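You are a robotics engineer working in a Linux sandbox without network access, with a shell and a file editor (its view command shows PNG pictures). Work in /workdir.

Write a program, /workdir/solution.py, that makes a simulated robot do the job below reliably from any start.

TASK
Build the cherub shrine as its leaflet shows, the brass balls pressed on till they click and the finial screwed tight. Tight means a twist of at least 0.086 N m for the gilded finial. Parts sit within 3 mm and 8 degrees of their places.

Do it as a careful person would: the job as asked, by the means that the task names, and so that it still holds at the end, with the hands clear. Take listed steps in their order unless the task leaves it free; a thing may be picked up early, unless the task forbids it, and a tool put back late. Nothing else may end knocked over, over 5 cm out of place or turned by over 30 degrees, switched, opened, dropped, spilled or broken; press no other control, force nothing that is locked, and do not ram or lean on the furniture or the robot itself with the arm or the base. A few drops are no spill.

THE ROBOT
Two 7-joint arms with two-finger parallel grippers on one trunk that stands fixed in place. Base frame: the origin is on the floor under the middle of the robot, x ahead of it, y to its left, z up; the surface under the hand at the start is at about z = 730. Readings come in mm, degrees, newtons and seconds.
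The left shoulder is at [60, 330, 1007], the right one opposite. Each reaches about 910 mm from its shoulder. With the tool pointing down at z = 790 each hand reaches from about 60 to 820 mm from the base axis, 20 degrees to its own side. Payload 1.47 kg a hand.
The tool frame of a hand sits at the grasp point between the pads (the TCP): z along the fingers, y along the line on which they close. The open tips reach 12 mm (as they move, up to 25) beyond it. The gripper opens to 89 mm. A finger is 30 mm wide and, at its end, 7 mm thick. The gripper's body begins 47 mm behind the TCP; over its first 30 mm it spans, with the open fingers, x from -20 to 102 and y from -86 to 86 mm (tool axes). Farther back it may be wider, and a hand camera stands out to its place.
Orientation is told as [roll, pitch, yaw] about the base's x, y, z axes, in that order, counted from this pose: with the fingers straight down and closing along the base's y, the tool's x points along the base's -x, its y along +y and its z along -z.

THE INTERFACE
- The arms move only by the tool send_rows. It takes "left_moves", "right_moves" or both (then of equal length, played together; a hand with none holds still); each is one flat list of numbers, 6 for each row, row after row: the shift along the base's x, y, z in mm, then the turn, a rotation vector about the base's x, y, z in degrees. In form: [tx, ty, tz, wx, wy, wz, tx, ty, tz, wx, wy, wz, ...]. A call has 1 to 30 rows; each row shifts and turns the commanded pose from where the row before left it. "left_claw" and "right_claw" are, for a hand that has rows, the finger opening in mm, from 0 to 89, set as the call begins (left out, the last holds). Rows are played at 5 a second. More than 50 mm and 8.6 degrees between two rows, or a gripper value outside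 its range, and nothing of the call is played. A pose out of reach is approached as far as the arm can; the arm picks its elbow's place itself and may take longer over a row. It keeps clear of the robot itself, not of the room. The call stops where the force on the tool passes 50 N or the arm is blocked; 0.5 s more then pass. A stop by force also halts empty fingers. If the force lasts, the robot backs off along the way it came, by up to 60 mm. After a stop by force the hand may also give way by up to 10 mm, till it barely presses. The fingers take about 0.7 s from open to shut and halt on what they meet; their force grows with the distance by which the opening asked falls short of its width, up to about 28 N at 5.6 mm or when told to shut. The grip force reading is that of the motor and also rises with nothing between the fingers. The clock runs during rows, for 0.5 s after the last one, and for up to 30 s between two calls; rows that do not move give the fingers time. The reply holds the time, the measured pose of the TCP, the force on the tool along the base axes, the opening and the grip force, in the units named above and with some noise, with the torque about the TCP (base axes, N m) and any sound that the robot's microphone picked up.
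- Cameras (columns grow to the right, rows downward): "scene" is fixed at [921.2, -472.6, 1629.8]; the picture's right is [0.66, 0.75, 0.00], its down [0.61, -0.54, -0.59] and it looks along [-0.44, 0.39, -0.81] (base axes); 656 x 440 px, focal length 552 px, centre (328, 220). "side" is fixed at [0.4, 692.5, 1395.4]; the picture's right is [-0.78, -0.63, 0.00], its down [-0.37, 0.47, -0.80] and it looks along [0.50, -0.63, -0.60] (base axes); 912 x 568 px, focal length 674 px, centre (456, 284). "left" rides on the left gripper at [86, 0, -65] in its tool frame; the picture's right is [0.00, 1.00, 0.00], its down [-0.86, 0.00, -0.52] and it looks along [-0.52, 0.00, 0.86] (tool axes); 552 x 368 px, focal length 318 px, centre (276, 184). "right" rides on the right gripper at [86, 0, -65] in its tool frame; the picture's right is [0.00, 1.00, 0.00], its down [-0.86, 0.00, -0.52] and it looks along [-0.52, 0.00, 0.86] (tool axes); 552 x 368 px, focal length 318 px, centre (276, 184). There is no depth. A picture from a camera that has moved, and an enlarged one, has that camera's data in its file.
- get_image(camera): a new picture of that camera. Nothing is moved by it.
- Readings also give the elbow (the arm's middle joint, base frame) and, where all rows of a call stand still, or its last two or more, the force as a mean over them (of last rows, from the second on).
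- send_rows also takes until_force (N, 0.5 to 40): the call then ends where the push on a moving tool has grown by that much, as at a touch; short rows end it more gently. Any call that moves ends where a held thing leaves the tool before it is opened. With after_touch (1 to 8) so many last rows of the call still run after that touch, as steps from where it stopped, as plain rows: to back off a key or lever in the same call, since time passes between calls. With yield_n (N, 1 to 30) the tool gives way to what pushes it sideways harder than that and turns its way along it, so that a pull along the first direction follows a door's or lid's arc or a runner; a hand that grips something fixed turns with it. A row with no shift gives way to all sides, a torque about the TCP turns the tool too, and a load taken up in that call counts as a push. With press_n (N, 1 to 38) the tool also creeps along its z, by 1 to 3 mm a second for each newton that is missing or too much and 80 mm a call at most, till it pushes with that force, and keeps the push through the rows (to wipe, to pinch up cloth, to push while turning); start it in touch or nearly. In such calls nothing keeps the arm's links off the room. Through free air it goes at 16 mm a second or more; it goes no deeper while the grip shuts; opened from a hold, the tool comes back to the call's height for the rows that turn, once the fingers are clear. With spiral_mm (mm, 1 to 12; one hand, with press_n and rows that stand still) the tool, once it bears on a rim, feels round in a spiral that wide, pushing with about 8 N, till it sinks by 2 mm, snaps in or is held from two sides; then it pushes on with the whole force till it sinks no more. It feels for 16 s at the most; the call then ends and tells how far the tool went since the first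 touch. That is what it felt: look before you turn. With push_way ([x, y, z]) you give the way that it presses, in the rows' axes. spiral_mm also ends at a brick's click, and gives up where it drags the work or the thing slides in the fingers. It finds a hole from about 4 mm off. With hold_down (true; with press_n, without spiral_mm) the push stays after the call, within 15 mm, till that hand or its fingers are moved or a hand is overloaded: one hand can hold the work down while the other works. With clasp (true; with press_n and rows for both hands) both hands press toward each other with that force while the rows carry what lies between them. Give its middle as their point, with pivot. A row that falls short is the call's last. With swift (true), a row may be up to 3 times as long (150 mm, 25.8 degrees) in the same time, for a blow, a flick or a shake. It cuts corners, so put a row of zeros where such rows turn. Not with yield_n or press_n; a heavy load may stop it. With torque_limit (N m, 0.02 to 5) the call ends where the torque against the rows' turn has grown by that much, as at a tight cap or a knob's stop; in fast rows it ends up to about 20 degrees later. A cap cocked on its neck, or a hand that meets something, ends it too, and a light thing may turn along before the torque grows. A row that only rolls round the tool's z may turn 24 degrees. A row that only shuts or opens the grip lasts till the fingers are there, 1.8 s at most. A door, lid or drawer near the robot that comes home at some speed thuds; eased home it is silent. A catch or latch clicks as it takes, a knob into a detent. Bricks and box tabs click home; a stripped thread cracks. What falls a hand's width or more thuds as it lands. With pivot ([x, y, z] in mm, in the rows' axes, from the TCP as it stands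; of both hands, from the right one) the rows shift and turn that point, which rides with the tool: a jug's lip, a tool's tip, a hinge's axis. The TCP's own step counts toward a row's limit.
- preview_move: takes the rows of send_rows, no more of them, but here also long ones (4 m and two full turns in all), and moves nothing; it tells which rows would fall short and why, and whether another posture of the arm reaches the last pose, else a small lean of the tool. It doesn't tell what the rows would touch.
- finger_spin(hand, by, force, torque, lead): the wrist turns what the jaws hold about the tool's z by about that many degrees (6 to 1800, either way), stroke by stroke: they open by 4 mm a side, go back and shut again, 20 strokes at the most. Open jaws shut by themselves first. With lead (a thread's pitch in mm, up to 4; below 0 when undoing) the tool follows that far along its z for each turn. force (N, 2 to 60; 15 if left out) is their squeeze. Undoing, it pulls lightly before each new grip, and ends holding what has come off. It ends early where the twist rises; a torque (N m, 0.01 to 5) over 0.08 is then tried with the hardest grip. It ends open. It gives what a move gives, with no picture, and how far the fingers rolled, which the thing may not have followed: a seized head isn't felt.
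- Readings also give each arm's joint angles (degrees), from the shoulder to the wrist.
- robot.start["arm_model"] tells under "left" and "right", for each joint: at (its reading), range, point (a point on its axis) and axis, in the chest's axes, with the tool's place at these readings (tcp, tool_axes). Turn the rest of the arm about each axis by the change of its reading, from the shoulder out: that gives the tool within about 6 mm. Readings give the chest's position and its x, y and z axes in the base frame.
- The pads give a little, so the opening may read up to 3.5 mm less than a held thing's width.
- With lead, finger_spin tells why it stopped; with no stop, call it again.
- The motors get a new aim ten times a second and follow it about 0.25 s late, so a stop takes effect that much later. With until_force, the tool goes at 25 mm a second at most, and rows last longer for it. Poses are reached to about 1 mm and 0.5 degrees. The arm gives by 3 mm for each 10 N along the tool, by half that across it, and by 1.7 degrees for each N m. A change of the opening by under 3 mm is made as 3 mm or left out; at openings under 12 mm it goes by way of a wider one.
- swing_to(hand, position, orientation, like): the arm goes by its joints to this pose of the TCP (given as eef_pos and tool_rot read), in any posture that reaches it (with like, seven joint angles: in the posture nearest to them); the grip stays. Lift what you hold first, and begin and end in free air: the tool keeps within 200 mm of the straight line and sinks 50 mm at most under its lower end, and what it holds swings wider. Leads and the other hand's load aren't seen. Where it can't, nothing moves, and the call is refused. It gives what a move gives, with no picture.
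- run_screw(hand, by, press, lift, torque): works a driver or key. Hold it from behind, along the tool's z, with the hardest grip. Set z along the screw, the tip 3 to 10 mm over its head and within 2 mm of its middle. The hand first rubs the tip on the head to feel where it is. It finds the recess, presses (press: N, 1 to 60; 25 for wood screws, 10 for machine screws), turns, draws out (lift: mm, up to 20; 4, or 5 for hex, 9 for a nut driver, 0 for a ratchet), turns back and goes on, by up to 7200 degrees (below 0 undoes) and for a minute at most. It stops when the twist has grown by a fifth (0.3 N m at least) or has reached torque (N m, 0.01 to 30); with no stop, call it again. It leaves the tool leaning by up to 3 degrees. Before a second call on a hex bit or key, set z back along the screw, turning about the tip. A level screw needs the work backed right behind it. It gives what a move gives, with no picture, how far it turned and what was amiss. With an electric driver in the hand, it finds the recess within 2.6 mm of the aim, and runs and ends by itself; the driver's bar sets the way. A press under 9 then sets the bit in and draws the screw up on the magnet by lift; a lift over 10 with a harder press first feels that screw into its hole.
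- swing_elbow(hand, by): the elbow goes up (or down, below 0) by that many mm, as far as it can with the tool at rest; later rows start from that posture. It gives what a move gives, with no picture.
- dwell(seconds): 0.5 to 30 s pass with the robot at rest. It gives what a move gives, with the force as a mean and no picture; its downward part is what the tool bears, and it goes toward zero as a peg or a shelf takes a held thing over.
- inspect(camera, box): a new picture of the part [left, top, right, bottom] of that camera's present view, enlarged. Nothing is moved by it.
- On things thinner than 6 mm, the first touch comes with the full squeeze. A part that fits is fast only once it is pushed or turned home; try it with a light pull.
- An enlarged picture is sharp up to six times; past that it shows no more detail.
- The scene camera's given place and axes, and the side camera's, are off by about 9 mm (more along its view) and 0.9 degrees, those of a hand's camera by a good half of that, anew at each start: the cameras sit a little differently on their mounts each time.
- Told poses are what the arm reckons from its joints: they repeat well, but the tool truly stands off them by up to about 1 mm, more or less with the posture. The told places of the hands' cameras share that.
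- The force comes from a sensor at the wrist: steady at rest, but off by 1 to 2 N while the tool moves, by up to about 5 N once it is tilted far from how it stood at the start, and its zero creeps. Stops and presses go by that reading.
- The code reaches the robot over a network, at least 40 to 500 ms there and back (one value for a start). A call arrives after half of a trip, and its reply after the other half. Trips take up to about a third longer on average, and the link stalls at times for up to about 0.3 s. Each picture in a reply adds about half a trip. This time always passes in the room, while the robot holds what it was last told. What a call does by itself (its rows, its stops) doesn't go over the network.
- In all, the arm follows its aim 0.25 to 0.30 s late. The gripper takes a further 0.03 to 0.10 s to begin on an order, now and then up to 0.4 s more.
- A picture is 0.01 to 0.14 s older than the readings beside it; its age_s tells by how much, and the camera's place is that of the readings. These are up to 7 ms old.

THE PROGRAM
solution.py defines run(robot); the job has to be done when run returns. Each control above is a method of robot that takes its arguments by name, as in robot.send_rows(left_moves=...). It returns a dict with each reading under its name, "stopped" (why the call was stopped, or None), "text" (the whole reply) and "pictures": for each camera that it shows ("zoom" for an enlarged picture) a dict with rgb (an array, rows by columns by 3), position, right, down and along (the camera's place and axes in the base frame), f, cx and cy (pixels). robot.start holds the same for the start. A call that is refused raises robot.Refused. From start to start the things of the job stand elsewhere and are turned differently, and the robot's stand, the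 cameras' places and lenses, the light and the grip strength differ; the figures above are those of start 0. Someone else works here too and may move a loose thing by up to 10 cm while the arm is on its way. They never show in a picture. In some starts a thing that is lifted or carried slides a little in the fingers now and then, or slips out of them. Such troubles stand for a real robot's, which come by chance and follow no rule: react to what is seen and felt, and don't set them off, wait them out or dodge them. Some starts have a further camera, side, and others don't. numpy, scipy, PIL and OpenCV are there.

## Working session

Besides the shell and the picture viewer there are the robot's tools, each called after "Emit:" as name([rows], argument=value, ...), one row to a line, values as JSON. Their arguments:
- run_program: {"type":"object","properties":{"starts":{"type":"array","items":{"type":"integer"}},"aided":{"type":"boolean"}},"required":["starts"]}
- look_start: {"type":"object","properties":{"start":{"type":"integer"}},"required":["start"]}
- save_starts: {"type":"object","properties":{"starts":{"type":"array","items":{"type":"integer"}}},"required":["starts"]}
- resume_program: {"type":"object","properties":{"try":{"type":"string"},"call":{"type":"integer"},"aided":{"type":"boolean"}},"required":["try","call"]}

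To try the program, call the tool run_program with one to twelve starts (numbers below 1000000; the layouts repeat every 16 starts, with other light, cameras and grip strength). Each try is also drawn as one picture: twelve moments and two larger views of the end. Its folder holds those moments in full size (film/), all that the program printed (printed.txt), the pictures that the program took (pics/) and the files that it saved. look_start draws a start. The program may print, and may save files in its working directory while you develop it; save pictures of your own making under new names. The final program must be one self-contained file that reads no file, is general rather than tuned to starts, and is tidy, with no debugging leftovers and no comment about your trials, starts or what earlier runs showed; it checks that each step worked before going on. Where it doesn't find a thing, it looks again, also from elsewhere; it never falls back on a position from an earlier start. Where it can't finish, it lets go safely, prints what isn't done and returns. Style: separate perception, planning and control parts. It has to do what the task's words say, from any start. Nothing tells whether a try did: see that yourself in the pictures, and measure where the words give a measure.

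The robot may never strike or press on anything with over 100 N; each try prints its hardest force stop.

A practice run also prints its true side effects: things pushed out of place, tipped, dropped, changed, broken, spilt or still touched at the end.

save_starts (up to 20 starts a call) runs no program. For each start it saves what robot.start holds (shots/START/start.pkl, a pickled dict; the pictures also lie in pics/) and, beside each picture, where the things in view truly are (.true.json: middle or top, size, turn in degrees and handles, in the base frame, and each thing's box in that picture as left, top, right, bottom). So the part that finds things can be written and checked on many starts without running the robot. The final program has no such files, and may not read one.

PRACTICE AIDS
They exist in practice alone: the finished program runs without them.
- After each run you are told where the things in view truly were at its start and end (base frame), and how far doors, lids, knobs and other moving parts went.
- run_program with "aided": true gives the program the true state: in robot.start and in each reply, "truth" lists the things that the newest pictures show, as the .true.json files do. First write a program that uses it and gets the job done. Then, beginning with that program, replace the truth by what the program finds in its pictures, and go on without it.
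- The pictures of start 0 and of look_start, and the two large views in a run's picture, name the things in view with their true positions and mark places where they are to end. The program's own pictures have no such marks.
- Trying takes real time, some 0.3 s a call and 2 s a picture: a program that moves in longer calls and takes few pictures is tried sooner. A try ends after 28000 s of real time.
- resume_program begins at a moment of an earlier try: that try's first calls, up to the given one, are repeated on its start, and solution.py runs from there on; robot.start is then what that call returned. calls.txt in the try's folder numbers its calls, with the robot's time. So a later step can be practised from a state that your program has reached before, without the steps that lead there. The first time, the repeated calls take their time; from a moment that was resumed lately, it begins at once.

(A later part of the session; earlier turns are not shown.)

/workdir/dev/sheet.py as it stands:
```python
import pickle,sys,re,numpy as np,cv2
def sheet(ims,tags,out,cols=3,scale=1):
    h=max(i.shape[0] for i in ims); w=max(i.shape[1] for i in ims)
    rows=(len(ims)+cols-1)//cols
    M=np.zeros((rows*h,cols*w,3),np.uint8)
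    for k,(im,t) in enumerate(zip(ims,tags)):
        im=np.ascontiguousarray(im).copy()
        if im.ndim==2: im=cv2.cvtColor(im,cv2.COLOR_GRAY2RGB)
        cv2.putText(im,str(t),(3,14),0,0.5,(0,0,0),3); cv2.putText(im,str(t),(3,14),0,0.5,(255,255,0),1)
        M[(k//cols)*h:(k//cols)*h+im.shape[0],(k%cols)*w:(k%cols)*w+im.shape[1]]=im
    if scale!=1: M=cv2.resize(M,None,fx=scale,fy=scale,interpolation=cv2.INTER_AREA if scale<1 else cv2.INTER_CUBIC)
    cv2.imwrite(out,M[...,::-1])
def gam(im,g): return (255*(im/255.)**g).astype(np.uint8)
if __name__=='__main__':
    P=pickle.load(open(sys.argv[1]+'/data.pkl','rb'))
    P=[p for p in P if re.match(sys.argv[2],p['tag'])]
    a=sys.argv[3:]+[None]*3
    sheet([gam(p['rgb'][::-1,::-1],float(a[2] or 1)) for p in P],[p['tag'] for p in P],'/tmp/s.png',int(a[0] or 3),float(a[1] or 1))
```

```bash
cd /workdir; cat src/20_kit.py src/40_scene.py
```

```text
# ---------------------------------------------------------------------------
# What is known beforehand: the gripper, the bench, the kit and its leaflet
# ---------------------------------------------------------------------------

DOWN = np.diag([-1.0, 1.0, -1.0, 1.0])
CAMERA = shift(86, 0, -65) @ turn(y=-31.1) @ turn(z=90)
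WIDEST = 89.0
SIDES = (-1, 1)


def box(width, depth, bottom, top, x=0.0, y=0.0, **options):
    return Prism(rectangle(width, depth, x, y), bottom, top, **options)


def rod(radius, bottom, top, x=0.0, y=0.0):
    profile = [(0, bottom), (radius, bottom), (radius, top - 1.2), (radius - 1, top), (0, top)]
    return Lathe(profile, shift(x, y), sides=24)


def tip_reach(gap):
    """How far the fingertips reach beyond the TCP."""
    return np.sqrt(55 ** 2 - ((gap - 18) / 2) ** 2) - 30


def _finger():
    def layer(half_width, root, tip, corner, inner, outer):
        angles = np.linspace(0, np.pi / 2, 4)
        bend = corner * np.c_[np.cos(angles) - 1, np.sin(angles) - 1] + (half_width, tip)
        return plate(np.r_[[(-half_width, root), (half_width, root)], bend, bend[::-1] * (-1, 1)], inner, outer)

    exact = Shape(layer(14.7, -38.7, -1.33, 2.7, 0.2, 2), layer(16.05, -40.1, 0, 4, 2, 7.15),
                  layer(7.7, -48, -7.6, 6, 7.15, 14.27), box(24, 14, -60, -40.5, y=10, drawn=False))
    return exact, Shape(box(33, 8, -41, 0.3, y=3.4), box(17, 8, -41, -7, y=10.5), box(32, 18, -60, -38, y=9))


FINGER, FINGER_HULL = _finger()


def fingers(gap, tool=np.eye(4), shape=FINGER_HULL):
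    return [Body(shape, tool @ turn(z=angle) @ shift(0, gap / 2, tip_reach(gap))) for angle in (0, 180)]


@lru_cache
def hand_balls(gap):
    """Balls (x, y, z, radius) that cover the hand, the bulky ones with room to spare."""
    finger = [(x, 3.4, z, 3.6) for x in (-12.4, -6.2, 0, 6.2, 12.4) for z in (-3.6, -10)]
    finger += [(x, 3.4, z, 3.8) for x in (-12.4, 12.4) for z in (-17, -24, -31)]
    finger += [(0, 7.4, z, 7.4) for z in (-14, -23, -32)]
    finger += [(-8, 10, -44, 10), (8, 10, -44, 10), (0, 23, -57, 11), (0, 37, -68, 12), (0, 29, -84, 13)]
    finger = np.array(finger) + (0, gap / 2, tip_reach(max(gap - 10, 18)), 0)
    body = [(x, y, -62, 18) for x in (-11, 11) for y in (-36, -18, 0, 18, 36)]
    body += [(0, y, z, radius) for y in (-22, 22) for z, radius in ((-88, 36), (-116, 39), (-146, 42))]
    body += [(0, 0, -178, 56), (-43, 0, -92, 22), (-43, 0, -112, 22),
             (95, 0, -82, 24), (72, 0, -98, 13), (54, 0, -110, 13)]
    return np.r_[finger, finger * (1, -1, 1, 1), body]


@dataclass
class Grip:
    """A place to hold a part. Unturned, the fingers point down and close along the part's y.

    `depths` are how far the fingertips may go past the centre, the best first.
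    """

    centre: tuple
    width: float
    depths: tuple
    asides: tuple = ()
    turned: tuple = (0, 0, 0)
    cost: float = 0.0


@dataclass(eq=False)
class Kind:
    """A kind of part. Its origin is the middle of its underside and its front faces -y.

    `rests` are the turns in which it can lie still, `engagement` is how far it slides
    onto or into its seat, and `play` is how closely it has to be brought over that.
    """

    name: str
    colour: str
    shape: Shape
    grips: tuple = ()
    engagement: float = 0.0
    rests: tuple = ((0, 0, 0),)
    round: bool = False
    reversible: bool = False
    play: float = 0.5


STANDING, LYING, ON_ITS_BACK, UPENDED = (0, 0, 0), (90, 0, 0), (-90, 0, 0), (180, 0, 0)

# The bench is told from the middle of its board's top, with x away from the robot.
TABLE_HEIGHT, BOARD_THICKNESS, STAND_DEPTH = 730.0, 12.0, 14.0
BOARD = Kind("board", "board", Shape(box(330, 740, -BOARD_THICKNESS, 0)))
STANDS = Shape(box(24, 110, 0, 8, 130, -300), box(21.6, 49.6, 0, 9, 50, -290),
               *[box(19.6, 31.4, 0, STAND_DEPTH, x, -145) for x in (50, 120)],
               *[box(28, 28, 0, 12.5, -30, y) for y in (-262, -318)])
TABLE = Shape(box(820, 1190, -300, -BOARD_THICKNESS, 197, -100))
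WALL = Shape(box(2400, 600, -300, 1200, 200, -995))
LEAFLET = Kind("leaflet", "print", Shape(
    Prism(rectangle(424, 3, 0, 1.5), 1.7, 304, pose=turn(x=-30)),
    Prism([(3, 0), (152, 0), (152, 258)], -210, 210, pose=turn(z=90) @ turn(x=90), drawn=False)))

RODS = [(70 * side, y) for y in (50, -10) for side in SIDES]
PINS = [(66 * side, -48) for side in SIDES]

PLINTH = Kind("plinth", "dark", Shape(
    box(190, 140, 0, 0.01), box(190, 140, 0, 10.6, drawn=False),
    box(188.1, 138.1, 11.6, 11.7, holes=[rectangle(184.25, 134.25)]),
    box(181.5, 131.5, 10, 19.6, drawn=False), box(181.5, 131.5, 19.6, 19.7, holes=[rectangle(37.8, 9.5, 0, -51.7)]),
    *[rod(2.3, 20, 70, *place) for place in RODS], *[rod(2.3, 20, 26.8, *place) for place in PINS]))

_HALF_LEG = [(2.8, 0), (10.05, 0), (10.45, 1), (10.45, 4), (8.45, 6), (9.85, 10.5)]
LEG = Kind("leg", "brass", Shape(Lathe(_HALF_LEG + [(10.45, 15)] + [(r, 30 - z) for r, z in _HALF_LEG[::-1]])),
           [Grip((0, 0, 18), 21, (13, 6), (6, 10.5))], 50, (STANDING, LYING), round=True, reversible=True, play=0.7)

_LUG = [(-14, 12), (14, 12), (14, 22), (7, 27.5), (0, 29.5), (-7, 27.5), (-14, 22)]
DECK = Kind("deck", "dark", Shape(
    box(164, 84, 0, 12, holes=[rectangle(98.5, 52, 0, 8), rectangle(95.4, 11.5, 0, -26)]
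        + [oval(6.15, 6.15, x, y - 20) for x, y in RODS]),
    box(110, 76, 0, 4, drawn=False),
    *[Prism(_LUG, 72, 80, pose=turn(z=90 * side) @ turn(x=90)) for side in SIDES]),
    [Grip((0, 0, 7), 84, (5.5,), (20, 40))]
    + [Grip((76 * side, 0, 21), 8, (7,), turned=(0, 0, 90), cost=12) for side in SIDES], 20, play=0.9)

CASE = Kind("timer case", "gilded", Shape(
    plate(arch(93.2, 0, 121.5), -25, -24.99), plate(arch(81, 0, 116.6), 24.99, 25),
    *[plate(arch(93.2 - 12.2 * part, 0, 121.5 - 4.9 * part), -25, 50 * part - 25, drawn=False)
      for part in (0.25, 0.5, 0.75, 1)],
    *[box(28, 14, 81, 97, 56 * side, 4.2, holes=[rectangle(14.7, 6.7, 59.1 * side, 4.2)]) for side in SIDES],
    Lathe([(0, 119), (10, 119), (10, 123), (0, 123)]), rod(2.9, 123, 147.5)),
    [Grip((0, 0, 108), 50, (14,)), Grip((0, 0, 137), 6, (10, 5), turned=(0, 0, 90), cost=6),
     Grip((0, 15, 50), 84, (5,), turned=(0, 0, 90), cost=10)], 8, (STANDING, LYING, ON_ITS_BACK), play=0.6)

BALL = Kind("ball", "brass", Shape(Lathe(
    [(0, 10), (2.5, 10), (2.5, 1.2), (3.5, 0), (8, 0), (8, 0.8), (9.1, 5), (9.55, 8.7), (9.3, 12.8),
     (7.1, 16.8), (3.7, 18.8), (0, 19.8)])),
    [Grip((0, 0, 9), 19, (7.5, 5.5), (6, 10.5))], 8, (STANDING, LYING, UPENDED), round=True, play=0.7)

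PANEL = Kind("cherub panel", "dark", Shape(
    plate(arch(93.4, 8, 131.5), 0.2, 3.2), box(94, 10, 0, 8), plate(oval(84, 72, 0, 48), -11, 0.2, drawn=False)),
    [Grip((0, 1.7, 127), 3, (4,), (5,))], 8, (ON_ITS_BACK, LYING))

_WING = [(-6.7, 14), (6.5, 14), (16.3, 17.2), (21.6, 15.9), (24.6, 21.5), (32.1, 21.8), (33.1, 29.3),
         (42.5, 32.5), (42.5, 39.4), (51.6, 46.9), (48.2, 52.1), (57.6, 66.3), (38, 64.3), (18.5, 58.7),
         (4.2, 48.4), (-4.7, 31.5)]
WING = Kind("wing", "white", Shape(plate(np.add(_WING, (0, 0.8)), -2.8, 2.8), box(13.8, 6, 0, 14.8)),
            [Grip((12, 0, 37), 5.6, (12, 6))], 14, (LYING, ON_ITS_BACK), play=0.35)

_TEETH = [transform(turn(z=22.5 * tooth), (*corner, 0))[:2]
          for tooth in range(16) for corner in ((16.1, -2.1), (19, -1), (19, 1), (16.1, 2.1))]
COG = Kind("cog", "red", Shape(
    Prism(_TEETH, 0, 2.9, [oval(22, 22)]), Lathe([(3.27, 0), (8, 0), (8, 11), (7, 12), (3.27, 12)])),
    [Grip((0, 0, 9), 16, (5, 3.5), (6, 10.5)), Grip((0, 0, 2), 37, (1.5,), cost=8)], 24.5, round=True)

FINIAL = Kind("finial", "brass", Shape(Lathe(
    [(0, 12), (3.2, 12), (3.2, 0), (12.2, 0), (12.8, 1.5), (12.8, 12.7), (4, 19.7), (5.5, 24), (1, 33.7), (0, 33.7)])),
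    [Grip((0, 0, 8.5), 25.6, (7, 5), (6, 10.5))], 12, (STANDING, LYING), round=True)

CUP = Kind("cup", "brass", Shape(Lathe(
    [(0, 8), (2.7, 8), (2.7, 0), (11, 0), (11, 2), (7.5, 4), (7.5, 9), (11, 11), (11, 23), (8.3, 23), (7.4, 22),
     (7.4, 11.2), (0, 11.2)])),
    [Grip((0, 0, 17), 22, (9, 5), (6, 10.5))], 7, (STANDING, LYING, UPENDED), round=True)

CANDLE = Kind("candle", "white", Shape(Lathe(
    [(0, 0), (7, 0), (7, 44.6), (4.7, 47.5), (0.5, 49.5), (0.5, 53.4), (0, 53.4)])),
    [Grip((0, 0, 32), 14, (13, 4), (6, 10.5))], 12, (STANDING, LYING), round=True)

MEDALLION = Kind("medallion", "dark", Shape(
    plate(oval(55.7, 31.2, 0, 27.7, 40), -2.5, 2.5), box(35.8, 7.8, 0, 13.7),
    plate(oval(53, 29.6, 0, 27.7, 40), -2.6, -2.5, holes=[oval(49.3, 26.6, 0, 27.7, 40)])),
    [Grip((0, 0, 31), 5, (12, 6)), Grip((0, 0, 27.7), 56, (10, 5), (8,), turned=(0, 0, 90), cost=3)],
    9, (LYING, ON_ITS_BACK))

LARGE = (PLINTH, DECK, CASE, PANEL)
SMALL = (LEG, BALL, CUP, FINIAL, CANDLE, COG, WING, MEDALLION)
FLOORS = {PLINTH: (20,), DECK: (4, 12)}
IN_STANDS = [(PANEL, shift(130, -300) @ turn(z=-90)), (MEDALLION, shift(50, -290) @ turn(z=-90)),
             *[(WING, shift(x, -145, 0.4) @ turn(z=-90) @ turn(y=3)) for x in (50, 120)]]


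@dataclass(eq=False)
class Step:
    """A part, its seat as told from the plinth, and the number of the step whose part guides it."""

    kind: Kind
    seat: np.ndarray
    host: int = 0


STEPS = [
    Step(PLINTH, np.eye(4)),
    *[Step(LEG, shift(*place, 20)) for place in RODS],
    Step(DECK, shift(0, 20, 50)),
    *[Step(BALL, shift(*place, 62)) for place in RODS],
    Step(CASE, shift(0, 28, 54), 5),
    Step(PANEL, shift(0, -6, 54), 5),
    Step(WING, shift(59.1, 32.2, 137), 10),
    Step(WING, shift(-59.1, 32.2, 137) @ turn(z=180), 10),
    Step(COG, shift(0, 28, 177), 10),
    Step(FINIAL, shift(0, 28, 189), 10),
    *[Step(CUP, shift(*place, 20)) for place in PINS],
    *[Step(CANDLE, shift(*place, 31.2), host) for place, host in zip(PINS, (16, 17))],
    Step(MEDALLION, shift(0, -51.7, 11)),
]
# ---------------------------------------------------------------------------
# Perception: what stands where
# ---------------------------------------------------------------------------

LEVELS = (TABLE_HEIGHT, TABLE_HEIGHT + BOARD_THICKNESS)


def camera_mount(shots):
    """Where a hand's camera truly sits on it, from pictures of its fingers at known gaps."""
    poses, weights = [], []
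    for view, gap in shots:
        body = Body(joined(fingers(gap, shape=FINGER)), np.eye(4))
        for reach in (5, 2, 0.4):
            result = fit(body, [view.from_tool(CAMERA)], [3, 3, 3, 0.6, 0.6, 0.6], reach, count=700)
            body.pose = result.pose
        poses.append(np.r_[result.pose[:3, 3], turn_between(np.eye(4), result.pose)])
        weights.append(result.support ** 4)
    mean = np.average(poses, 0, weights)
    return inverse(shift(*mean[:3]) @ turn(*mean[3:])) @ CAMERA


def find_bench(down, ahead):
    """The scene with its board and its leaflet, from views down and ahead; None if they don't show both."""
    carving = Carving(down, [], (100, -800), (1300, 800), 8)
    boards = proposals(carving, BOARD, LEVELS[:1], lambda points: points[:, 0] < 900, range(-20, 21, 4))
    for board in find(boards, down, [], 8, most=1):
        def behind(points):
            return (abs(transform(inverse(board.pose), points)[:, :2] - (300, 0)) < (110, 300)).all(1)

        leaflets = proposals(carving, LEAFLET, LEVELS[:1], behind, range(-120, -59, 4), least=0.15)
        for leaflet in find(leaflets, down + ahead, [], 6, most=1):
            return Scene(board, leaflet)
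    return None


def fit_held(held, view, gap, reach):
    """A part's pose between the fingers, from a view in the tool's frame."""
    pads = (tip_reach(gap) - 5) * UP
    lean = 2.0 if held.kind is CASE else 0.3
    return fit(held, [view], [reach, 0.3, 0.06, lean, reach, lean], reach, pivot=pads, count=400)


class Scene:
    """The bench, the loose parts, and the shrine: its plinth and the parts seated so far.

    `doubts` are places where something was seen but not recognised.
    """

    def __init__(self, board, leaflet):
        self.board, self.leaflet = board, leaflet
        self.table, self.stands, self.wall = (Body(shape, board.pose) for shape in (TABLE, STANDS, WALL))
        self.loose, self.shrine, self.doubts = [], [], []

    def bodies(self, without=()):
        bodies = (self.table, self.board, self.stands, self.wall, self.leaflet, *self.shrine, *self.loose)
        return [body for body in bodies if body not in without]

    def hiders(self, without=()):
        return self.bodies((self.table, self.wall, *without))

    def seat(self, step):
        """The step's part as it is to sit on the shrine."""
        host = step.host if step.host < len(self.shrine) else 0
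        return Thing(step.kind.shape, self.shrine[host].pose @ inverse(STEPS[host].seat) @ step.seat, step.kind)

    def sunk(self, thing):
        """How far a part has to be lifted before it is free to move sideways."""
        seats = [self.seat(step) for step in STEPS[len(self.shrine):] if step.kind is thing.kind]
        at_seat = any(length((seat.middle - thing.middle)[:2]) < 10 for seat in seats)
        return thing.kind.engagement if at_seat else STAND_DEPTH

    def surplus(self, held=()):
        """For each kind, how many more of it are known than the steps to come need."""
        counts = Counter(thing.kind for thing in (*self.loose, *held))
        counts.subtract(step.kind for step in STEPS[len(self.shrine):])
        return counts

    def move_host(self, host, pose):
        """Gives a part of the shrine a new pose and takes along what it carries."""
        motion = pose @ inverse(self.shrine[host].pose)
        self.shrine = [part.at(motion @ part.pose) if host in (0, number, STEPS[number].host) else part
                       for number, part in enumerate(self.shrine)]

    def follow_host(self, host, views, reaches):
        """Fits a part of the shrine anew and tells whether it is there."""
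        thing = self.shrine[host]
        fits = [fit(thing, views, [reach, reach, 0, 0, 0, reach / 2], reach, self.hiders([thing]), count=500)
                for reach in reaches]
        best = max(fits, key=lambda result: result.support)
        if best.support > 0.3:
            self.move_host(host, best.pose)
        return best.support > 0.3

    def find_shrine(self, views):
        """Finds the shrine again after it has been moved and tells whether that worked."""
        plinth = self.shrine[0]
        whole = Kind("shrine", "gilded", joined([part.at(inverse(plinth.pose) @ part.pose) for part in self.shrine]))
        carving = Carving(views, [self.leaflet, *self.loose], plinth.middle[:2] - 260, plinth.middle[:2] + 260, 4)
        proposed = proposals(carving, whole, LEVELS[1:], lambda points: length(points - plinth.middle) < 150,
                             yaw_of(plinth.pose) + np.arange(-48, 49, 6), least=0.2)
        proposed.append((0.4, Thing(whole.shape, plinth.pose, whole)))
        found = find(proposed, views, self.hiders(self.shrine), 5, most=1)
        if found:
            self.move_host(0, found[0].pose)
        return bool(found)

    def is_gone(self, thing, views):
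        hiders = self.hiders([thing])
        _, result = recognise([thing], best_views(thing, views, hiders, 3), hiders, 2)
        return result.extent > 4 * thing.shape.radius and result.support < 0.22

    def take_stock(self, views, centre, radius):
        """Within a radius of a point: forgets the loose parts that are gone and finds those not yet known."""
        def within(points):
            return length((points - centre)[..., :2]) < radius

        def allowed(points):
            return (within(points) & (distance_to(floors, points - 2 * UP) < 4) & (self.wall.distance(points) > 40)
                    & (distance_to(self.hiders([self.stands]), points + 4 * UP) > -2.5))

        self.loose = [thing for thing in self.loose if not (within(thing.middle) and self.is_gone(thing, views))]
        self.doubts = [doubt for doubt in self.doubts if not within(doubt.middle)]
        for kind, pose in IN_STANDS:
            guess = Thing(kind.shape, self.board.pose @ pose, kind)
            if within(guess.middle) and self.surplus()[kind] < 0 and not any(map(guess.is_like, self.loose)):
                self.loose += find([(0.38, guess)], views, self.hiders(), 4)
        floors = [self.table, self.board, *[part for part in self.shrine if part.kind in FLOORS]]
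        levels = LEVELS + tuple(part.pose[2, 3] + height for part in floors[2:] for height in FLOORS[part.kind])
        low, high = self.table.bounds
        low, high = np.maximum(low - 80, centre - radius - 120)[:2], np.minimum(high + 80, centre + radius + 120)[:2]
        for kinds, cell, turns in ((LARGE, 4, 10), (SMALL, 2, 20)):
            surplus = self.surplus()
            kinds = [kind for kind in kinds if surplus[kind] < 0 or kind.colour == "brass" and kind in surplus]
            carving = Carving(views, [self.leaflet, *self.shrine, *self.loose], low, high, cell)
            proposed = [pair for kind in kinds
                        for pair in proposals(carving, kind, levels, allowed, range(0, 360, turns))]
            self.loose += find(proposed, views, self.hiders(), 1.25 * cell, rejected=self.doubts)
        self.doubts = [doubt for doubt in self.doubts if self.table.distance(doubt.middle[None] - 200 * UP)[0] < -40]
        plinths = [thing for thing in self.loose if thing.kind is PLINTH]
        if plinths:
            self.shrine = [max(plinths, key=lambda thing: thing.support)]
            self.loose = [thing for thing in self.loose if thing not in plinths]
```

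```bash
cd /workdir; cat src/50_arm.py src/55_grasp.py
```

```text
# ---------------------------------------------------------------------------
# Planning: the arms' kinematics and the room that they need
# ---------------------------------------------------------------------------


def signed_angle(first, second, axis):
    return np.degrees(np.arctan2((np.cross(first, second) * axis).sum(-1), (first * second).sum(-1)))


def carried_balls(tools, balls):
    """Balls given in the tool's frame, as they stand at each of many tool poses."""
    placed = np.empty((len(tools), len(balls), 4))
    placed[..., :3] = balls[:, :3] @ tools[:, :3, :3].transpose(0, 2, 1) + tools[:, None, :3, 3]
    placed[..., 3] = balls[:, 3]
    return placed


def clearance(balls, bodies, enough):
    """For each set of balls, the least room to any of the bodies, up to `enough`."""
    room = np.full(len(balls), float(enough))
    if not len(balls):
        return room
    flat = balls.reshape(-1, 4)
    x, y, z, radius = np.ascontiguousarray(flat.T)
    radius = radius + enough
    lows, highs = (x - radius, y - radius, z - radius), (x + radius, y + radius)
    for body in bodies:
        low, high = body.bounds
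        near = np.flatnonzero((lows[2] < high[2]) & (lows[0] < high[0]) & (lows[1] < high[1])
                              & (highs[0] > low[0]) & (highs[1] > low[1]))
        if len(near):
            gaps = body.distance(flat[near, :3], radius[near]) - flat[near, 3]
            np.minimum.at(room, near // balls.shape[1], gaps)
    return room


class Arm:
    """One arm's kinematics. All methods work on many poses or postures at once."""

    FOLDED = np.array([[0, 0, 0, 180, 0, 0, 0]])

    def __init__(self, side, start):
        model = start["arm_model"][side]
        chest, tool = np.eye(4), np.eye(4)
        chest[:3] = np.c_[np.transpose(start["chest axes"]), start["chest position"]]
        tool[:3] = np.c_[np.transpose(model["tool_axes"]), model["tcp"]]
        axes, points = unit(model["axis"]) @ chest[:3, :3].T, transform(chest, model["point"])
        self.side, self.limits = side, np.transpose(model["range"])
        self._given, self._tool = np.array(model["at"]), chest @ tool
        self._twists = np.zeros((7, 4, 4))
        self._twists[:, :3, :3] = np.cross(np.eye(3), axes[:, None])
        self._twists[:, :3, 3] = np.cross(points, axes)

        folded = np.concatenate(self._links(self.FOLDED))
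        axes = np.einsum("jab,jb->ja", folded[:, :3, :3], axes)
        self.shoulder, elbow, wrist = (transform(folded[joint], points[joint]) for joint in (1, 3, 5))
        tool = folded[6] @ self._tool
        self._signs = np.sign(axes[range(7), (2, 1, 2, 1, 2, 1, 2)]) * (1, 1, 1, -1, -1, 1, -1)
        self._upper, self._lower, self._last = np.diff([self.shoulder, elbow, wrist, tool[:3, 3]], axis=0) @ (1, 0, 1j)
        self._roll = signed_angle(np.array([0, 1, 0]), tool[:3, 1], -UP)
        covers = {1: [(self.shoulder + (0, 0, z), 85) for z in (100, 200)],
                  3: [(elbow, 95), (elbow + (70, 0, -50), 65), (wrist + (0, 0, 200), 65), (wrist + (0, 0, 120), 70)],
                  4: [(wrist + (0, 40 * side, z), 52) for side in SIDES for z in (0, 60)],
                  5: [(wrist + (self._last.real, 0, z), 55) for z in (0, -35)]}
        self._covers = {joint: np.array([(*transform(inverse(folded[joint]), centre), radius)
                                         for centre, radius in balls]) for joint, balls in covers.items()}

        self.outward = np.sign(self.shoulder[1])
        self.rest = shift(285, 425 * self.outward, 1130) @ turn(z=180) @ DOWN
        self.column = Body(Shape(rod(80, -400, -105)), shift(*self.shoulder))
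        hand = carried_balls(self.rest[None], np.array([(0, 0, -10, 65), (30, 0, -110, 100)]))[0]
        balls = np.r_[self.balls(self.postures(self.rest[None])[0])[0], hand]
        half_circle = oval(2, 2)[np.r_[-6:7]]
        self.parked = Body(Shape(*[Lathe(ball[3] * half_circle, shift(*ball[:3]), sides=8) for ball in balls]), np.eye(4))

    def _links(self, postures):
        angles = np.radians(postures - self._given).T[..., None, None]
        turns = (np.eye(4) + np.sin(angle) * twist + (1 - np.cos(angle)) * (twist @ twist)
                 for angle, twist in zip(angles, self._twists))
        return list(itertools.accumulate(turns, np.matmul))

    def tools(self, postures):
        return self._links(postures)[6] @ self._tool

    def balls(self, postures):
        links = self._links(postures)
        return np.concatenate([carried_balls(links[joint], balls) for joint, balls in self._covers.items()], 1)

    def _reach(self, tools, rolls):
        """The arm, its elbow straight up, when the wrist's hinge lies at given angles round the tool.

        Gives how far the hinge is from square to the forearm, and the arm's directions.
        """
        (x, y, along), cos, sin = tools[:, :3, :3].transpose(2, 0, 1), np.cos(rolls)[..., None], np.sin(rolls)[..., None]
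        hinge = cos * y + sin * x
        wrist = tools[:, :3, 3] - self.shoulder + self._last.imag * along + self._last.real * (cos * x - sin * y)
        aim = np.hypot(wrist[..., 0], wrist[..., 1]) + 1j * wrist[..., 2]
        outward = wrist * (1, 1, 0) / aim.real[..., None]
        upper, lower = abs(self._upper), abs(self._lower)
        bend = np.arccos(np.clip((abs(aim) ** 2 + upper ** 2 - lower ** 2) / (2 * upper * abs(aim)), -1, 1))
        elbow = upper * np.exp(1j * (np.angle(aim) + bend))
        rise = np.angle((aim - elbow) / self._lower)
        forearm = np.sin(rise)[..., None] * outward - np.cos(rise)[..., None] * UP
        return (forearm * hinge).sum(-1), (outward, bend, elbow, rise, forearm, hinge)

    def postures(self, tools):
        """The postures that reach the poses, and how many degrees each keeps from the joints'
        limits, from full stretch and from a locked wrist."""
        step, along = np.pi / 6, tools[:, :3, 2]
        skews, (outward, *_, hinge) = self._reach(tools, step * np.arange(13)[:, None])
        level = np.cross(outward, hinge)[:-1, :, 2] + 2
        crossings = np.diff(np.sign(skews), axis=0)
        rolls = step * (np.argmax([level * (crossings > 0), level * (crossings < 0)], axis=1) + 0.5)
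        for span in (step / 2, step / 10, step / 50):
            before, after = self._reach(tools, np.array([rolls - span, rolls + span]))[0]
            slope = (after - before) / (2 * span) + 1e-9
            rolls -= np.clip((before + after) / (2 * slope), -2 * span, 2 * span)
        skews, (outward, bend, elbow, rise, forearm, hinge) = self._reach(tools, rolls)
        lean = np.angle(elbow / self._upper, deg=True)
        angles = np.stack([np.angle(outward @ (1, 1j, 0), deg=True), -lean, 0 * lean, np.degrees(rise) - lean,
                           signed_angle(np.cross(UP, outward), hinge, forearm), signed_angle(forearm, along, hinge),
                           np.degrees(rolls) - self._roll], -1)
        postures = (self.FOLDED + angles * self._signs + 180) % 360 - 180
        spare = np.min([(postures - self.limits[0]).min(-1), (self.limits[1] - postures).min(-1),
                        2 * np.degrees(bend), 2 * np.degrees(abs(slope)) - 5, 100 - 2e4 * abs(skews)], axis=0)
        best = (np.minimum(spare, 15) - 0.05 * abs(postures[..., 4])).argmax(0), range(len(tools))
        return postures[best], spare[best]

    def within_reach(self, tools):
        """The poses, drawn toward the shoulder by up to 40 mm where the arm would be overstretched."""
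        root = tools[:, :3, 3] + self._last.imag * tools[:, :3, 2] - self.shoulder
        across = unit(np.cross(tools[:, :3, 2], np.cross(root, tools[:, :3, 2])))
        excess = length(root - self._last.real * across) - abs(self._upper) - abs(self._lower) + 5
        drawn = tools.copy()
        drawn[:, :3, 3] -= np.clip(1.1 * excess, 0, 40)[:, None] * unit(root * (1, 1, 0))
        return drawn
# ---------------------------------------------------------------------------
# Planning: grasps, and the moves that bring a part to its seat
# ---------------------------------------------------------------------------

TILTS = np.arange(-150, 151, 7.5)
STANDOFF = 70.0
LIFT = 30.0
REGRASP_COST = 25.0


@dataclass(eq=False)
class Grasp:
    """The tool's pose in a part's frame, and the width that it holds."""

    tool: np.ndarray
    width: float
    cost: float

    @property
    def opening(self):
        return min(self.width + 11, WIDEST)


@lru_cache(maxsize=None)
def grasps_of(kind):
    grasps = []
    for grip in kind.grips:
        pads = [(0, depth) for depth in grip.depths] + [(side * aside, grip.depths[-1]) for aside in grip.asides for side in SIDES]
        for flip, (aside, depth) in itertools.product([0] if kind.round else [0, 180], pads):
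            tools = (shift(*grip.centre) @ turn(*grip.turned) @ turn(z=flip) @ DOWN @ [turn(y=tilt) for tilt in TILTS]
                     @ shift(aside, 0, depth - tip_reach(grip.width)))
            room = clearance(carried_balls(tools, hand_balls(grip.width + 5)), [Body(kind.shape, np.eye(4))], 1)
            cost = grip.cost + 0.4 * (grip.depths[0] - depth + abs(aside))
            grasps += [Grasp(tool, grip.width, cost) for tool in tools[room > 0.7]]
    return grasps


def equivalents(thing):
    """The poses that a part can be said to have, given its symmetry and the panel's play in a slot."""
    if thing.kind is PANEL:
        return thing.pose @ [turned(np.eye(4), (lean, 0, 0), 100 * UP) for lean in (0, -2, 2)]
    if not thing.kind.round:
        return thing.pose[None]
    poses = []
    for pose in [thing.pose, thing.pose @ turned(np.eye(4), (180, 0, 0), thing.shape.middle)][:1 + thing.kind.reversible]:
        row, step = (0, 15) if abs(pose[2, 2]) > 0.9 else (2, 180)
        first = np.degrees(np.arctan2(pose[row, 1], pose[row, 0]))
        poses += [pose @ turn(z=first + spin) for spin in range(0, 360, step)]
    return np.array(poses)


def leanings(thing):
    """The poses in which a part can be let go so that it comes to stand as it does.

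    A round part may lean on its rim, since it rights itself.
    """
    if not thing.kind.round or abs(thing.pose[2, 2]) < 0.9:
        return equivalents(thing)
    corners = thing.shape.corners
    rim = corners[corners[:, 2] < 0.1, 0].max()
    most = min(24, 0.6 * np.degrees(np.arctan2(rim, thing.shape.middle[2])))
    return np.concatenate([equivalents(thing) @ turned(np.eye(4), (0, side * most, 0), np.array([side * rim, 0, 0]))
                           for side in (0, *SIDES)])


def robot_bodies(arm, arms):
    """What of the robot is in an arm's way while the other arm rests."""
    return [each.column for each in arms] + [each.parked for each in arms if each is not arm]


def strain(spare):
    """The cost of coming near the end of an arm's range."""
    return np.where(spare > 3, 60 / np.clip(spare, 3, 30) - 2, np.inf)


def access(arm, kind, poses, bodies, sunk):
    """For each grasp of a part: the least cost of the arm's holding it at one of the poses, and the tool's pose.

    The hand comes or goes along its fingers when empty. With the part it goes straight up or
    down, at least as far as the part is `sunk` into its seat.
    """
    grasps = grasps_of(kind)
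    askew = abs(abs(poses[:, 2, 2]) - abs(poses[0, 2, 2])) > 1e-4
    tools = poses @ np.array([grasp.tool for grasp in grasps])[:, None]
    openings = np.repeat([grasp.opening for grasp in grasps], tools.shape[1])
    flat = tools.reshape(-1, 4, 4)
    lean = angle_between(flat[:, :3, 2], -UP)
    spares, rooms, stance = np.full(len(flat), 90.0), np.where(lean < 65, 8.0, 0), np.zeros((len(flat), 7))
    for back, up in ((0, 0), (STANDOFF, 0), (0, sunk + LIFT), (0, sunk + 3), (10, 0), (30, 0)):
        live = np.flatnonzero((rooms > 0.8) & (spares > 3))
        poses = shift(z=up) @ flat[live] @ shift(z=-back)
        if max(back, up - sunk) > 10:
            poses = arm.within_reach(poses)
        postures, spare = arm.postures(poses)
        if not back + up:
            stance[live] = postures
        spares[live] = np.minimum(spares[live], spare * (abs(postures - stance[live]).max(1) < 45))
        for opening in set(openings[live]):
            same = (openings[live] == opening) & (spares[live] > 3)
            balls = np.concatenate([carried_balls(poses[same], hand_balls(opening)), arm.balls(postures[same])], 1)
            room = clearance(balls, bodies, 8) if back + up else 8.0 * (clearance(balls, bodies, 1) > 0.8)
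            rooms[live[same]] = np.minimum(rooms[live[same]], room)
    costs = np.where(rooms > 0.8, 0.1 * lean + strain(spares) + 24 / np.maximum(rooms, 0.8) - 3, np.inf)
    costs = costs.reshape(tools.shape[:2]) + 3 * askew
    return costs.min(1), tools[range(len(tools)), costs.argmin(1)]


@dataclass
class Move:
    """One arm takes a part and leaves it as `goal`."""

    cost: float
    arm: Arm
    thing: Thing
    goal: Thing
    grasp: Grasp
    pick: np.ndarray
    place: np.ndarray


def free_places(scene, thing, count):
    """Places on the board, apart from each other, with room to set a part down and take it again."""
    margin = 0.7 * thing.shape.radius + 25
    axes = [np.arange(-half + margin, half - margin, 12) for half in BOARD.shape.high[:2]]
    places = transform(scene.board.pose, np.stack(np.meshgrid(*axes, 0), -1).reshape(-1, 3))
    others = scene.hiders([scene.board, thing])
    room = np.min([body.distance(places + 8 * UP, 1) for body in others], axis=0) - 0.8 * thing.shape.radius
    others += [scene.seat(step) for step in STEPS[len(scene.shrine):]]
    headroom = np.min([body.distance(places + 120 * UP, 1) for body in others], axis=0)
    merits = np.minimum(room, 50) + 0.4 * np.minimum(headroom, 150) - 0.08 * length(places[:, :2] - (470, 0))
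    merits[room < 12] = -np.inf
    chosen = []
    while len(chosen) < count and np.isfinite(merits.max()):
        chosen.append(places[merits.argmax()])
        merits[length(places - chosen[-1]) < 110] = -np.inf
    return chosen


class Planner:
    """Finds the moves that bring a part to a seat, in the scene as it stands."""

    def __init__(self, scene, arms, seat):
        self.scene, self.arms, self.seat, self._known = scene, arms, seat, {}

    def _access(self, arm, part, thing, variants):
        if (arm, thing, variants) not in self._known:
            bodies = self.scene.bodies([part]) + robot_bodies(arm, self.arms)
            costs, tools = access(arm, thing.kind, variants(thing), bodies, self.scene.sunk(thing))
            if thing is self.seat:
                lean = angle_between(tools[:, :3, 2], -UP)
                costs += 0.012 * lean ** 2
                off_axis = length((tools[:, :3, 3] - thing.middle)[:, :2])
                most = {FINIAL: 2, BALL: 16}.get(thing.kind, np.inf)
                costs[np.maximum(lean, off_axis) > most] = np.inf
            self._known[arm, thing, variants] = costs, tools
        return self._known[arm, thing, variants]

    def holding(self, holder, part, grasp):
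        """Takes note that an arm holds a part already."""
        for arm in self.arms:
            costs = [0 if arm is holder and other is grasp else np.inf for other in grasps_of(part.kind)]
            self._known[arm, part, equivalents] = np.array(costs), [None] * len(costs)

    def move(self, part, start, goal):
        """The cheapest single move of a part from one pose to another."""
        grasps, moves = grasps_of(part.kind), []
        for arm in self.arms:
            taking, picks = self._access(arm, part, start, equivalents)
            leaving, places = self._access(arm, part, goal, equivalents if goal is self.seat else leanings)
            costs = taking + leaving + [grasp.cost for grasp in grasps]
            best = costs.argmin()
            moves.append(Move(costs[best], arm, start, goal, grasps[best], picks[best], places[best]))
        return min(moves, key=lambda move: move.cost)

    def stopovers(self, part, rest):
        """The part as it could be set down on the way."""
        yaws = [0] if part.kind.round and rest == STANDING else range(0, 360, 45)
        return [part.at(shift(*place) @ turn(z=yaw) @ resting(part.kind, rest))
                for place in free_places(self.scene, part, 3) for yaw in yaws]

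    def first_move(self, parts):
        """The first move on the cheapest way of any of the parts to the seat, with the whole way's cost."""
        remaining = {self.seat: 0.0}

        def onward(part, start):
            moves = [self.move(part, start, goal) for goal, cost in remaining.items() if np.isfinite(cost)]
            return min((replace(move, cost=move.cost + remaining[move.goal]) for move in moves), key=lambda move: move.cost)

        for hops, rest in enumerate((STANDING, LYING, None), 1):
            best = min((onward(part, part) for part in parts), key=lambda move: move.cost)
            if best.cost < hops * (REGRASP_COST + 8) or rest not in self.seat.kind.rests:
                return best
            remaining.update({stopover: REGRASP_COST + onward(best.thing, stopover).cost
                              for stopover in self.stopovers(best.thing, rest)})


def tool_for(held, goal, near):
    """The tool's pose, close to `near`, that brings a part held in its frame to a goal."""
    if not held.kind.round:
        return goal.pose @ inverse(held.pose)
    axis, wanted = (near @ held.pose)[:3, 2], goal.pose[:3, 2]
    tool = turned(near, unit(np.cross(axis, wanted)) * angle_between(axis, wanted))
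    return shift(*goal.middle - transform(tool, held.middle)) @ tool
```

```bash
cd /workdir; cat dev/harness.py dev/lg.py dev/mk.sh dev/ed.py; sed -n 1,200p dev/lib.py
```

```text
# ======================= development harness (not part of the final program) =======================
import pickle, time, os, traceback, functools, io
np.set_printoptions(precision=2, suppress=True, linewidth=200)
def _vec(T): return np.r_[T[:3,3], turn_between(np.eye(4), T)]
class _P(pickle.Pickler):
    def persistent_id(self, o):
        if isinstance(o, _Proxy): return 'ROBOT'
        if isinstance(o, Grasp): return next(f'grasps_of({_IDS[id(k)]})[{grasps_of(k).index(o)}]' for k in {s.kind for s in STEPS} if any(o.width == g.width for g in k.grips) and o in grasps_of(k))
        return _IDS.get(id(o))
class _U(pickle.Unpickler):
    def persistent_load(self, k): return _H.get('robot') if k == 'ROBOT' else eval(k, globals())
def _dump(o, f):
    with open(f, 'wb') as h: _P(h).dump(o)
def _load(f): return _U(open(f, 'rb')).load()
_H = dict(n=0, k=0, t0=time.time())
_IDS = {}
for _n, _o in list(globals().items()):
    if isinstance(_o, (Kind, Shape)) or isinstance(_o, type) and _o.__module__ == Kind.__module__: _IDS[id(_o)] = _n
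    if isinstance(_o, Kind): _IDS[id(_o.shape)] = _n + '.shape'
for _n, _o in enumerate(STEPS): _IDS[id(_o)] = f'STEPS[{_n}]'
def _log(*a):
    with open('log.txt', 'a') as f: _print(*a, file=f)
import builtins; _print = builtins.print
def print(*a):
    _log('>>', *a)
    if not str(a[0]).startswith(' '): _print(_H['n'], *a)
def _track(r):
    for t in r.get('truth') or []:
        if 'centre' not in t: continue
        known = _H.setdefault('seen', {}).setdefault(t['name'], []); m = np.array(t['centre'])
        if all(length(m - k) > 8 for k in known):
            known.append(m); _log('  TRUE', t['name'], m, t.get('yaw'), t.get('tilt'), len(known))
    _H['truth'] = r.get('truth')
class _Proxy:
    def __init__(s, r): _track(r.start); s.r = r; s.start = r.start; s.Refused = r.Refused
    def __getattr__(s, name):
        def f(**k):
            side = k.get('hand') or k.get('camera') or ('left' if 'left_moves' in k else 'right' if 'right_moves' in k else _H.get('side', 'left')); _H['side'] = side
            d = {a.replace(side + '_', ''): (f"{len(v)//6}x{np.reshape(v, (-1, 6)).sum(0).round(1).tolist()}" if a.endswith('moves') else np.round(v, 1).tolist() if not isinstance(v, (str, bool)) else v) for a, v in k.items() if a not in ('like', 'hand', 'camera')}
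            _H['n'] += 1
            try: r = getattr(s.r, name)(**k)
            except s.Refused as e: _log(_H['n'], name, d, 'REFUSED', e); raise
            if side + '_eef_pos' in r:
                extra = ' '.join(l for l in r['text'].split('\n') if not l.startswith(('time_s', 'left_', 'right_', 'chest', 'left joints', 'right joints'))).replace('the force on the tool changed by as much as was asked', 'TOUCH').split('; the commanded pose')[0]
                g = lambda n: str(r.get(side + '_' + n)).replace(', ', ' ')
                _log(_H['n'], 't%.0f/%.0f' % (r['time_s'], time.time() - _H['t0']), side[0], name, '' if name in ('dwell', 'swing_to') else str(d).replace("'", '').replace(', ', ' '), '->', g('eef_pos'), g('tool_rot'), 'F' + g('force'), 'g' + g('finger_gap'), 'T' + g('wrist_torque') if r.get('stopped') or 'press_n' in k else '', extra)
                _H['t'] = r['time_s']
            else: _log(_H['n'], side[0], name, d)
            if name in ('get_image', 'inspect'): _track(r)
            return r
        return f
def _draw(view, body, hiders, size=(400, 300)):
    im = (255 * (view.rgb / 255.) ** .7).astype(np.uint8)
    uv = view.project(body.corners); lo, hi = np.clip([uv.min(0), uv.max(0)], 0, im.shape[1::-1])
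    k = min(np.array(size) / (hi - lo + 30)); o = np.array(size) / 2 - k * (lo + hi) / 2
    im = cv2.warpAffine(im, np.c_[k * np.eye(2), o], size, flags=cv2.INTER_CUBIC)
    t = Trace(body, view, hiders, 500); t.search(body.pose, .25)
    for u, q in zip(np.round(view.project(t.origins) * k + o).astype(int), t.support(body.pose)):
        if 0 <= u[0] < size[0] and 0 <= u[1] < size[1]: im[u[1], u[0]] = (0, 90, 255) if q > .4 else (255, 0, 0)
    return im
def _note(tag, body, result, views, hiders, args):
    _H['k'] += 1; os.makedirs('fits', exist_ok=True); name = f"fits/{_H['n']:04d}_{_H['k']:03d}_{tag}_{body.kind.name.split()[-1]}"
    d = np.r_[transform(result.pose, body.shape.middle) - body.middle, turn_between(body.pose, result.pose)]
    _log('  FIT', name[5:], 'sup %.2f ext %.0f' % (result.support, result.extent), 'moved', d.round(2))
    if views: cv2.imwrite(name + '.png', _draw(views[-1], Body(body.shape, result.pose), hiders)[..., ::-1])
    _dump(args, name + '.pkl')
_fit, _recognise = fit, recognise
import sys as _sys
def fit(body, views, slack, reach, hiders=(), **k):
    r = _fit(body, views, slack, reach, hiders, **k); who = _sys._getframe(1).f_code.co_name
    if 'robot' in _H and who not in ('fitted', 'camera_mount'): _note(who, body, r, views, hiders, (body, views, slack, reach, hiders, k, r))
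    return r
def recognise(guesses, views, hiders, reach):
    t, r = _recognise(guesses, views, hiders, reach); who = _sys._getframe(1).f_code.co_name
    if 'robot' in _H and who != 'find': _note(who, guesses[0], r, views, hiders, (guesses, views, hiders, reach))
    return t, r
def _wrap(cls, name, before=None, after=None):
    f = getattr(cls, name)
    @functools.wraps(f)
    def g(*a, **k):
        if 'robot' not in _H: return f(*a, **k)
        if before: before(*a, **k)
        t = time.process_time(); r = f(*a, **k)
        if after: after(r, time.process_time() - t, *a, **k)
        return r
    setattr(cls, name, g)
def _ck(tag):
    def f(*a, **k):
        os.makedirs('ck', exist_ok=True); _dump(a, f"ck/{_H['n']:04d}_{tag}.pkl"); _log('CK', _H['n'], tag, *[x.kind.name for x in a if isinstance(x, Step)])
    return f
def _desc(t): return f"{t.kind.name} {t.middle.round().astype(int).tolist()} up{t.pose[2,2]:.1f} s{t.support:.2f}"
for _n in ('do', 'seat', 'insert', 'screw_on'): _wrap(Builder, _n, _ck(_n))
_wrap(Scene, 'take_stock', _ck('stock'), lambda r, t, s, v, c, rad: _log('STOCK %.1fs' % t, {k.name: n for k, n in s.surplus().items() if n}, '; '.join(_desc(x) for x in s.shrine[:1] + s.loose if length((x.middle - c)[:2]) < rad)))
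_wrap(Builder, 'pick', lambda b, h, m: _log('MOVE', m.arm.side, _desc(m.thing), '->', m.goal.middle.round(), 'cost %.1f' % m.cost, 'w', m.grasp.width, 'lean', angle_between(m.pick[:3, 2], -UP).round(), angle_between(m.place[:3, 2], -UP).round()))
_run = run
def run(robot):
    _H['robot'] = robot = _Proxy(robot); t0 = time.time()
    try: (_resume if '_resume' in globals() else _run)(robot)
    except Exception: _print(_H['n'], traceback.format_exc()[-700:]); _log(traceback.format_exc())
    _print('calls', _H['n'], 'robot s', _H.get('t'), 'real %.0f cpu %.0f' % (time.time() - t0, time.process_time()))
#!/usr/bin/env python3
# lg.py RUN [from to] [-g regex] : compact log view
import sys,re,glob
a=sys.argv[1:]; g=None; W=230
if '-g' in a: i=a.index('-g'); g=a[i+1]; del a[i:i+2]
if '-w' in a: i=a.index('-w'); W=int(a[i+1]); del a[i:i+2]
d=sorted(glob.glob('/workdir/runs/*'+a[0]) if '_' in a[0] else glob.glob('/workdir/runs/*_start'+a[0]))[-1]
lo,hi=(int(a[1]),int(a[2])) if len(a)>2 else (0,1e9); n=0
for l in open(d+'/log.txt'):
    m=re.match(r'(\d+) ',l)
    if m: n=int(m.group(1))
    if l.startswith('Traceback'): break
    if not lo<=n<=hi: continue
    if g and not re.search(g,l): continue
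    if not g and re.match(r'\d+ (\w (inspect|get_image)|t[\d/]+ \w dwell)',l): continue
    l=re.sub(r"(left|right) joints allow a turn about the tool's z of: \[.*?\] ?",'',l.rstrip())
    l=l.replace('send_rows','rows').replace('[0.0 0.0 0.0 0.0 0.0 0.0]','0').replace('-0.0 ','0 ').replace('-0.0]','0]')
    l=re.sub(r'(\d)\.0?(?=[ \]}])',r'\1',l); l=re.sub(r' +',' ',l)
    print(l[:W])
#!/bin/bash
# mk.sh [final | extra.py ...]
cd /workdir
python3 - "$@" <<'P'
import glob,sys
s='\n\n'.join(open(f).read().strip('\n')+'\n' for f in sorted(glob.glob('src/*.py')))
if sys.argv[1:]!=['final']: s+=''.join(open(f).read() for f in ['dev/harness.py']+sys.argv[1:])
open('solution.py','w').write(s); compile(s,'solution.py','exec')
P
def sub(p,*pairs):
    p='/workdir/'+p; s=open(p).read()
    for a,b in zip(pairs[::2],pairs[1::2]):
        assert s.count(a)==1,(p,s.count(a),a)
        s=s.replace(a,b)
    open(p,'w').write(s)
def between(p,a,b,new):
    p='/workdir/'+p; s=open(p).read(); assert s.count(a)==1,(p,s.count(a),a); i=s.index(a); j=s.index(b,i+1) if b else len(s)
    open(p,'w').write(s[:i]+new+s[j:])
import glob,sys,pickle,time,os
sys.path.insert(0,'/workdir/dev')
for _f in sorted(glob.glob('/workdir/src/*.py')): exec(compile(open(_f).read(),_f,'exec'))
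exec(compile(open('/workdir/dev/harness.py').read(),'harness','exec')); print=_print; ld=_load; dump=_dump; desc=_desc; ovl=_draw
from sheet import sheet,gam
np.set_printoptions(precision=2,suppress=True,linewidth=170)
def rectify(p,T,xr,yr,s,g=0.6,tick=10):
    X,Y=np.meshgrid(np.arange(xr[0],xr[1],1/s),np.arange(yr[1],yr[0],-1/s))
    W=transform(inverse(p['T'])@T,np.stack([X,Y,0*X],-1))
    uv=W[...,:2]/W[...,2:]*p['f']+[p['cx']-.5,p['cy']-.5]
    im=gam(cv2.remap(p['rgb'],uv.astype('f'),None,cv2.INTER_CUBIC),g); o=im.copy()
    for x in range(-1000,1000,tick):
        if xr[0]<x<xr[1]:
            u=int(round((x-xr[0])*s)); o[:,u]=(255,0,0) if x==0 else (0,255,255)
            if x%(2*tick)==0: cv2.putText(im,str(x),(u-8,im.shape[0]-3),0,.35,(255,0,0),1)
        if yr[0]<x<yr[1]:
            v=int(round((yr[1]-x)*s)); o[v]=(255,0,0) if x==0 else (0,255,255)
            if x%(2*tick)==0: cv2.putText(im,str(x),(0,v+3),0,.35,(255,0,0),1)
    return cv2.addWeighted(im,.8,o,.2,0)
def told(p):
    T=np.eye(4); T[:3]=np.column_stack([p[k] for k in("right","down","along","position")]); return T
def vec(T): return np.r_[T[:3,3],turn_between(np.eye(4),T)]
def mat(x): return shift(*x[:3])@turn(*x[3:])
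def load(s): return pickle.load(open(glob.glob(f'/workdir/runs/00[67]_start{s}/data.pkl')[0],'rb'))
def mkview(p,mount):
    T=told(p)@inverse(CAMERA); T[:3,3]=p['read'][p['cam']+'_eef_pos']
    v=View(p,T@mount,fingers(p['read'][p['cam']+'_finger_gap'],T)); v.tool=T; v.tag=p['tag']; v.cam=p['cam']; return v

def survey_data(s):
    M=pickle.load(open('/workdir/dev/mounts.pkl','rb')); D=load(s); V=[mkview(p,M[s,p['cam']]) for p in D['pics']]
    cast={v.cam:colour_cast(v) for v in V if v.tag=='over'}
    for v in V: v.cast=cast[v.cam]; v.doubt=.6
    return D,V
def rundir(a): return sorted(glob.glob('/workdir/runs/*'+a if '_' in str(a) else f'/workdir/runs/*_start{a}'))[-1]
def ldf(run,pat,sub='fits'): return ld(sorted(glob.glob(f'{rundir(run)}/{sub}/*{pat}*.pkl'))[0])
def zoom(view,point,mm,bodies=(),hiders=(),g=.5,size=500):
    """crop of about mm width round a 3D point, with the bodies' edges dotted"""
    c=view.project(np.array(point,float)); k=size/(mm/view.pixel_size(np.array(point,float))); o=size/2-k*c
    im=cv2.warpAffine(gam(view.rgb,g),np.c_[k*np.eye(2),o],(size,size),flags=cv2.INTER_CUBIC)
    for b,col in zip(bodies,[(255,0,0),(0,255,0),(0,90,255),(255,255,0)]*9):
        t=Trace(b,view,[h for h in (*hiders,*bodies) if h is not b],1500)
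        for u in np.round(view.project(transform(b.pose,t.points))*k+o).astype(int):
            if 0<=u[0]<size and 0<=u[1]<size: im[u[1],u[0]]=col
    return im
def show(ims,cols=3,scale=1,tags=None): sheet(ims,tags or range(len(ims)),'/tmp/s.png',cols,scale)
def trace_find():
    """print every recognise() made by find()"""
    def rec(g,v,h,r):
        t,res=_recognise(g,v,h,r); top=_sys._getframe(1).f_locals.get('top',0)
        print('   try top %.2f'%top,desc(g[0]),len(g),'views',len(v),'->',desc(t),'ext %.0f'%res.extent); return t,res
    globals()['recognise']=rec
def truth(s):
    import json
    out={}
    for f in glob.glob(f'/workdir/shots/{s%16}/pics/*.true.json'):
        d=json.load(open(f))
        for t in (d if isinstance(d,list) else d['things']): out[str(t.get('centre'))]=t
    return list(out.values())
```

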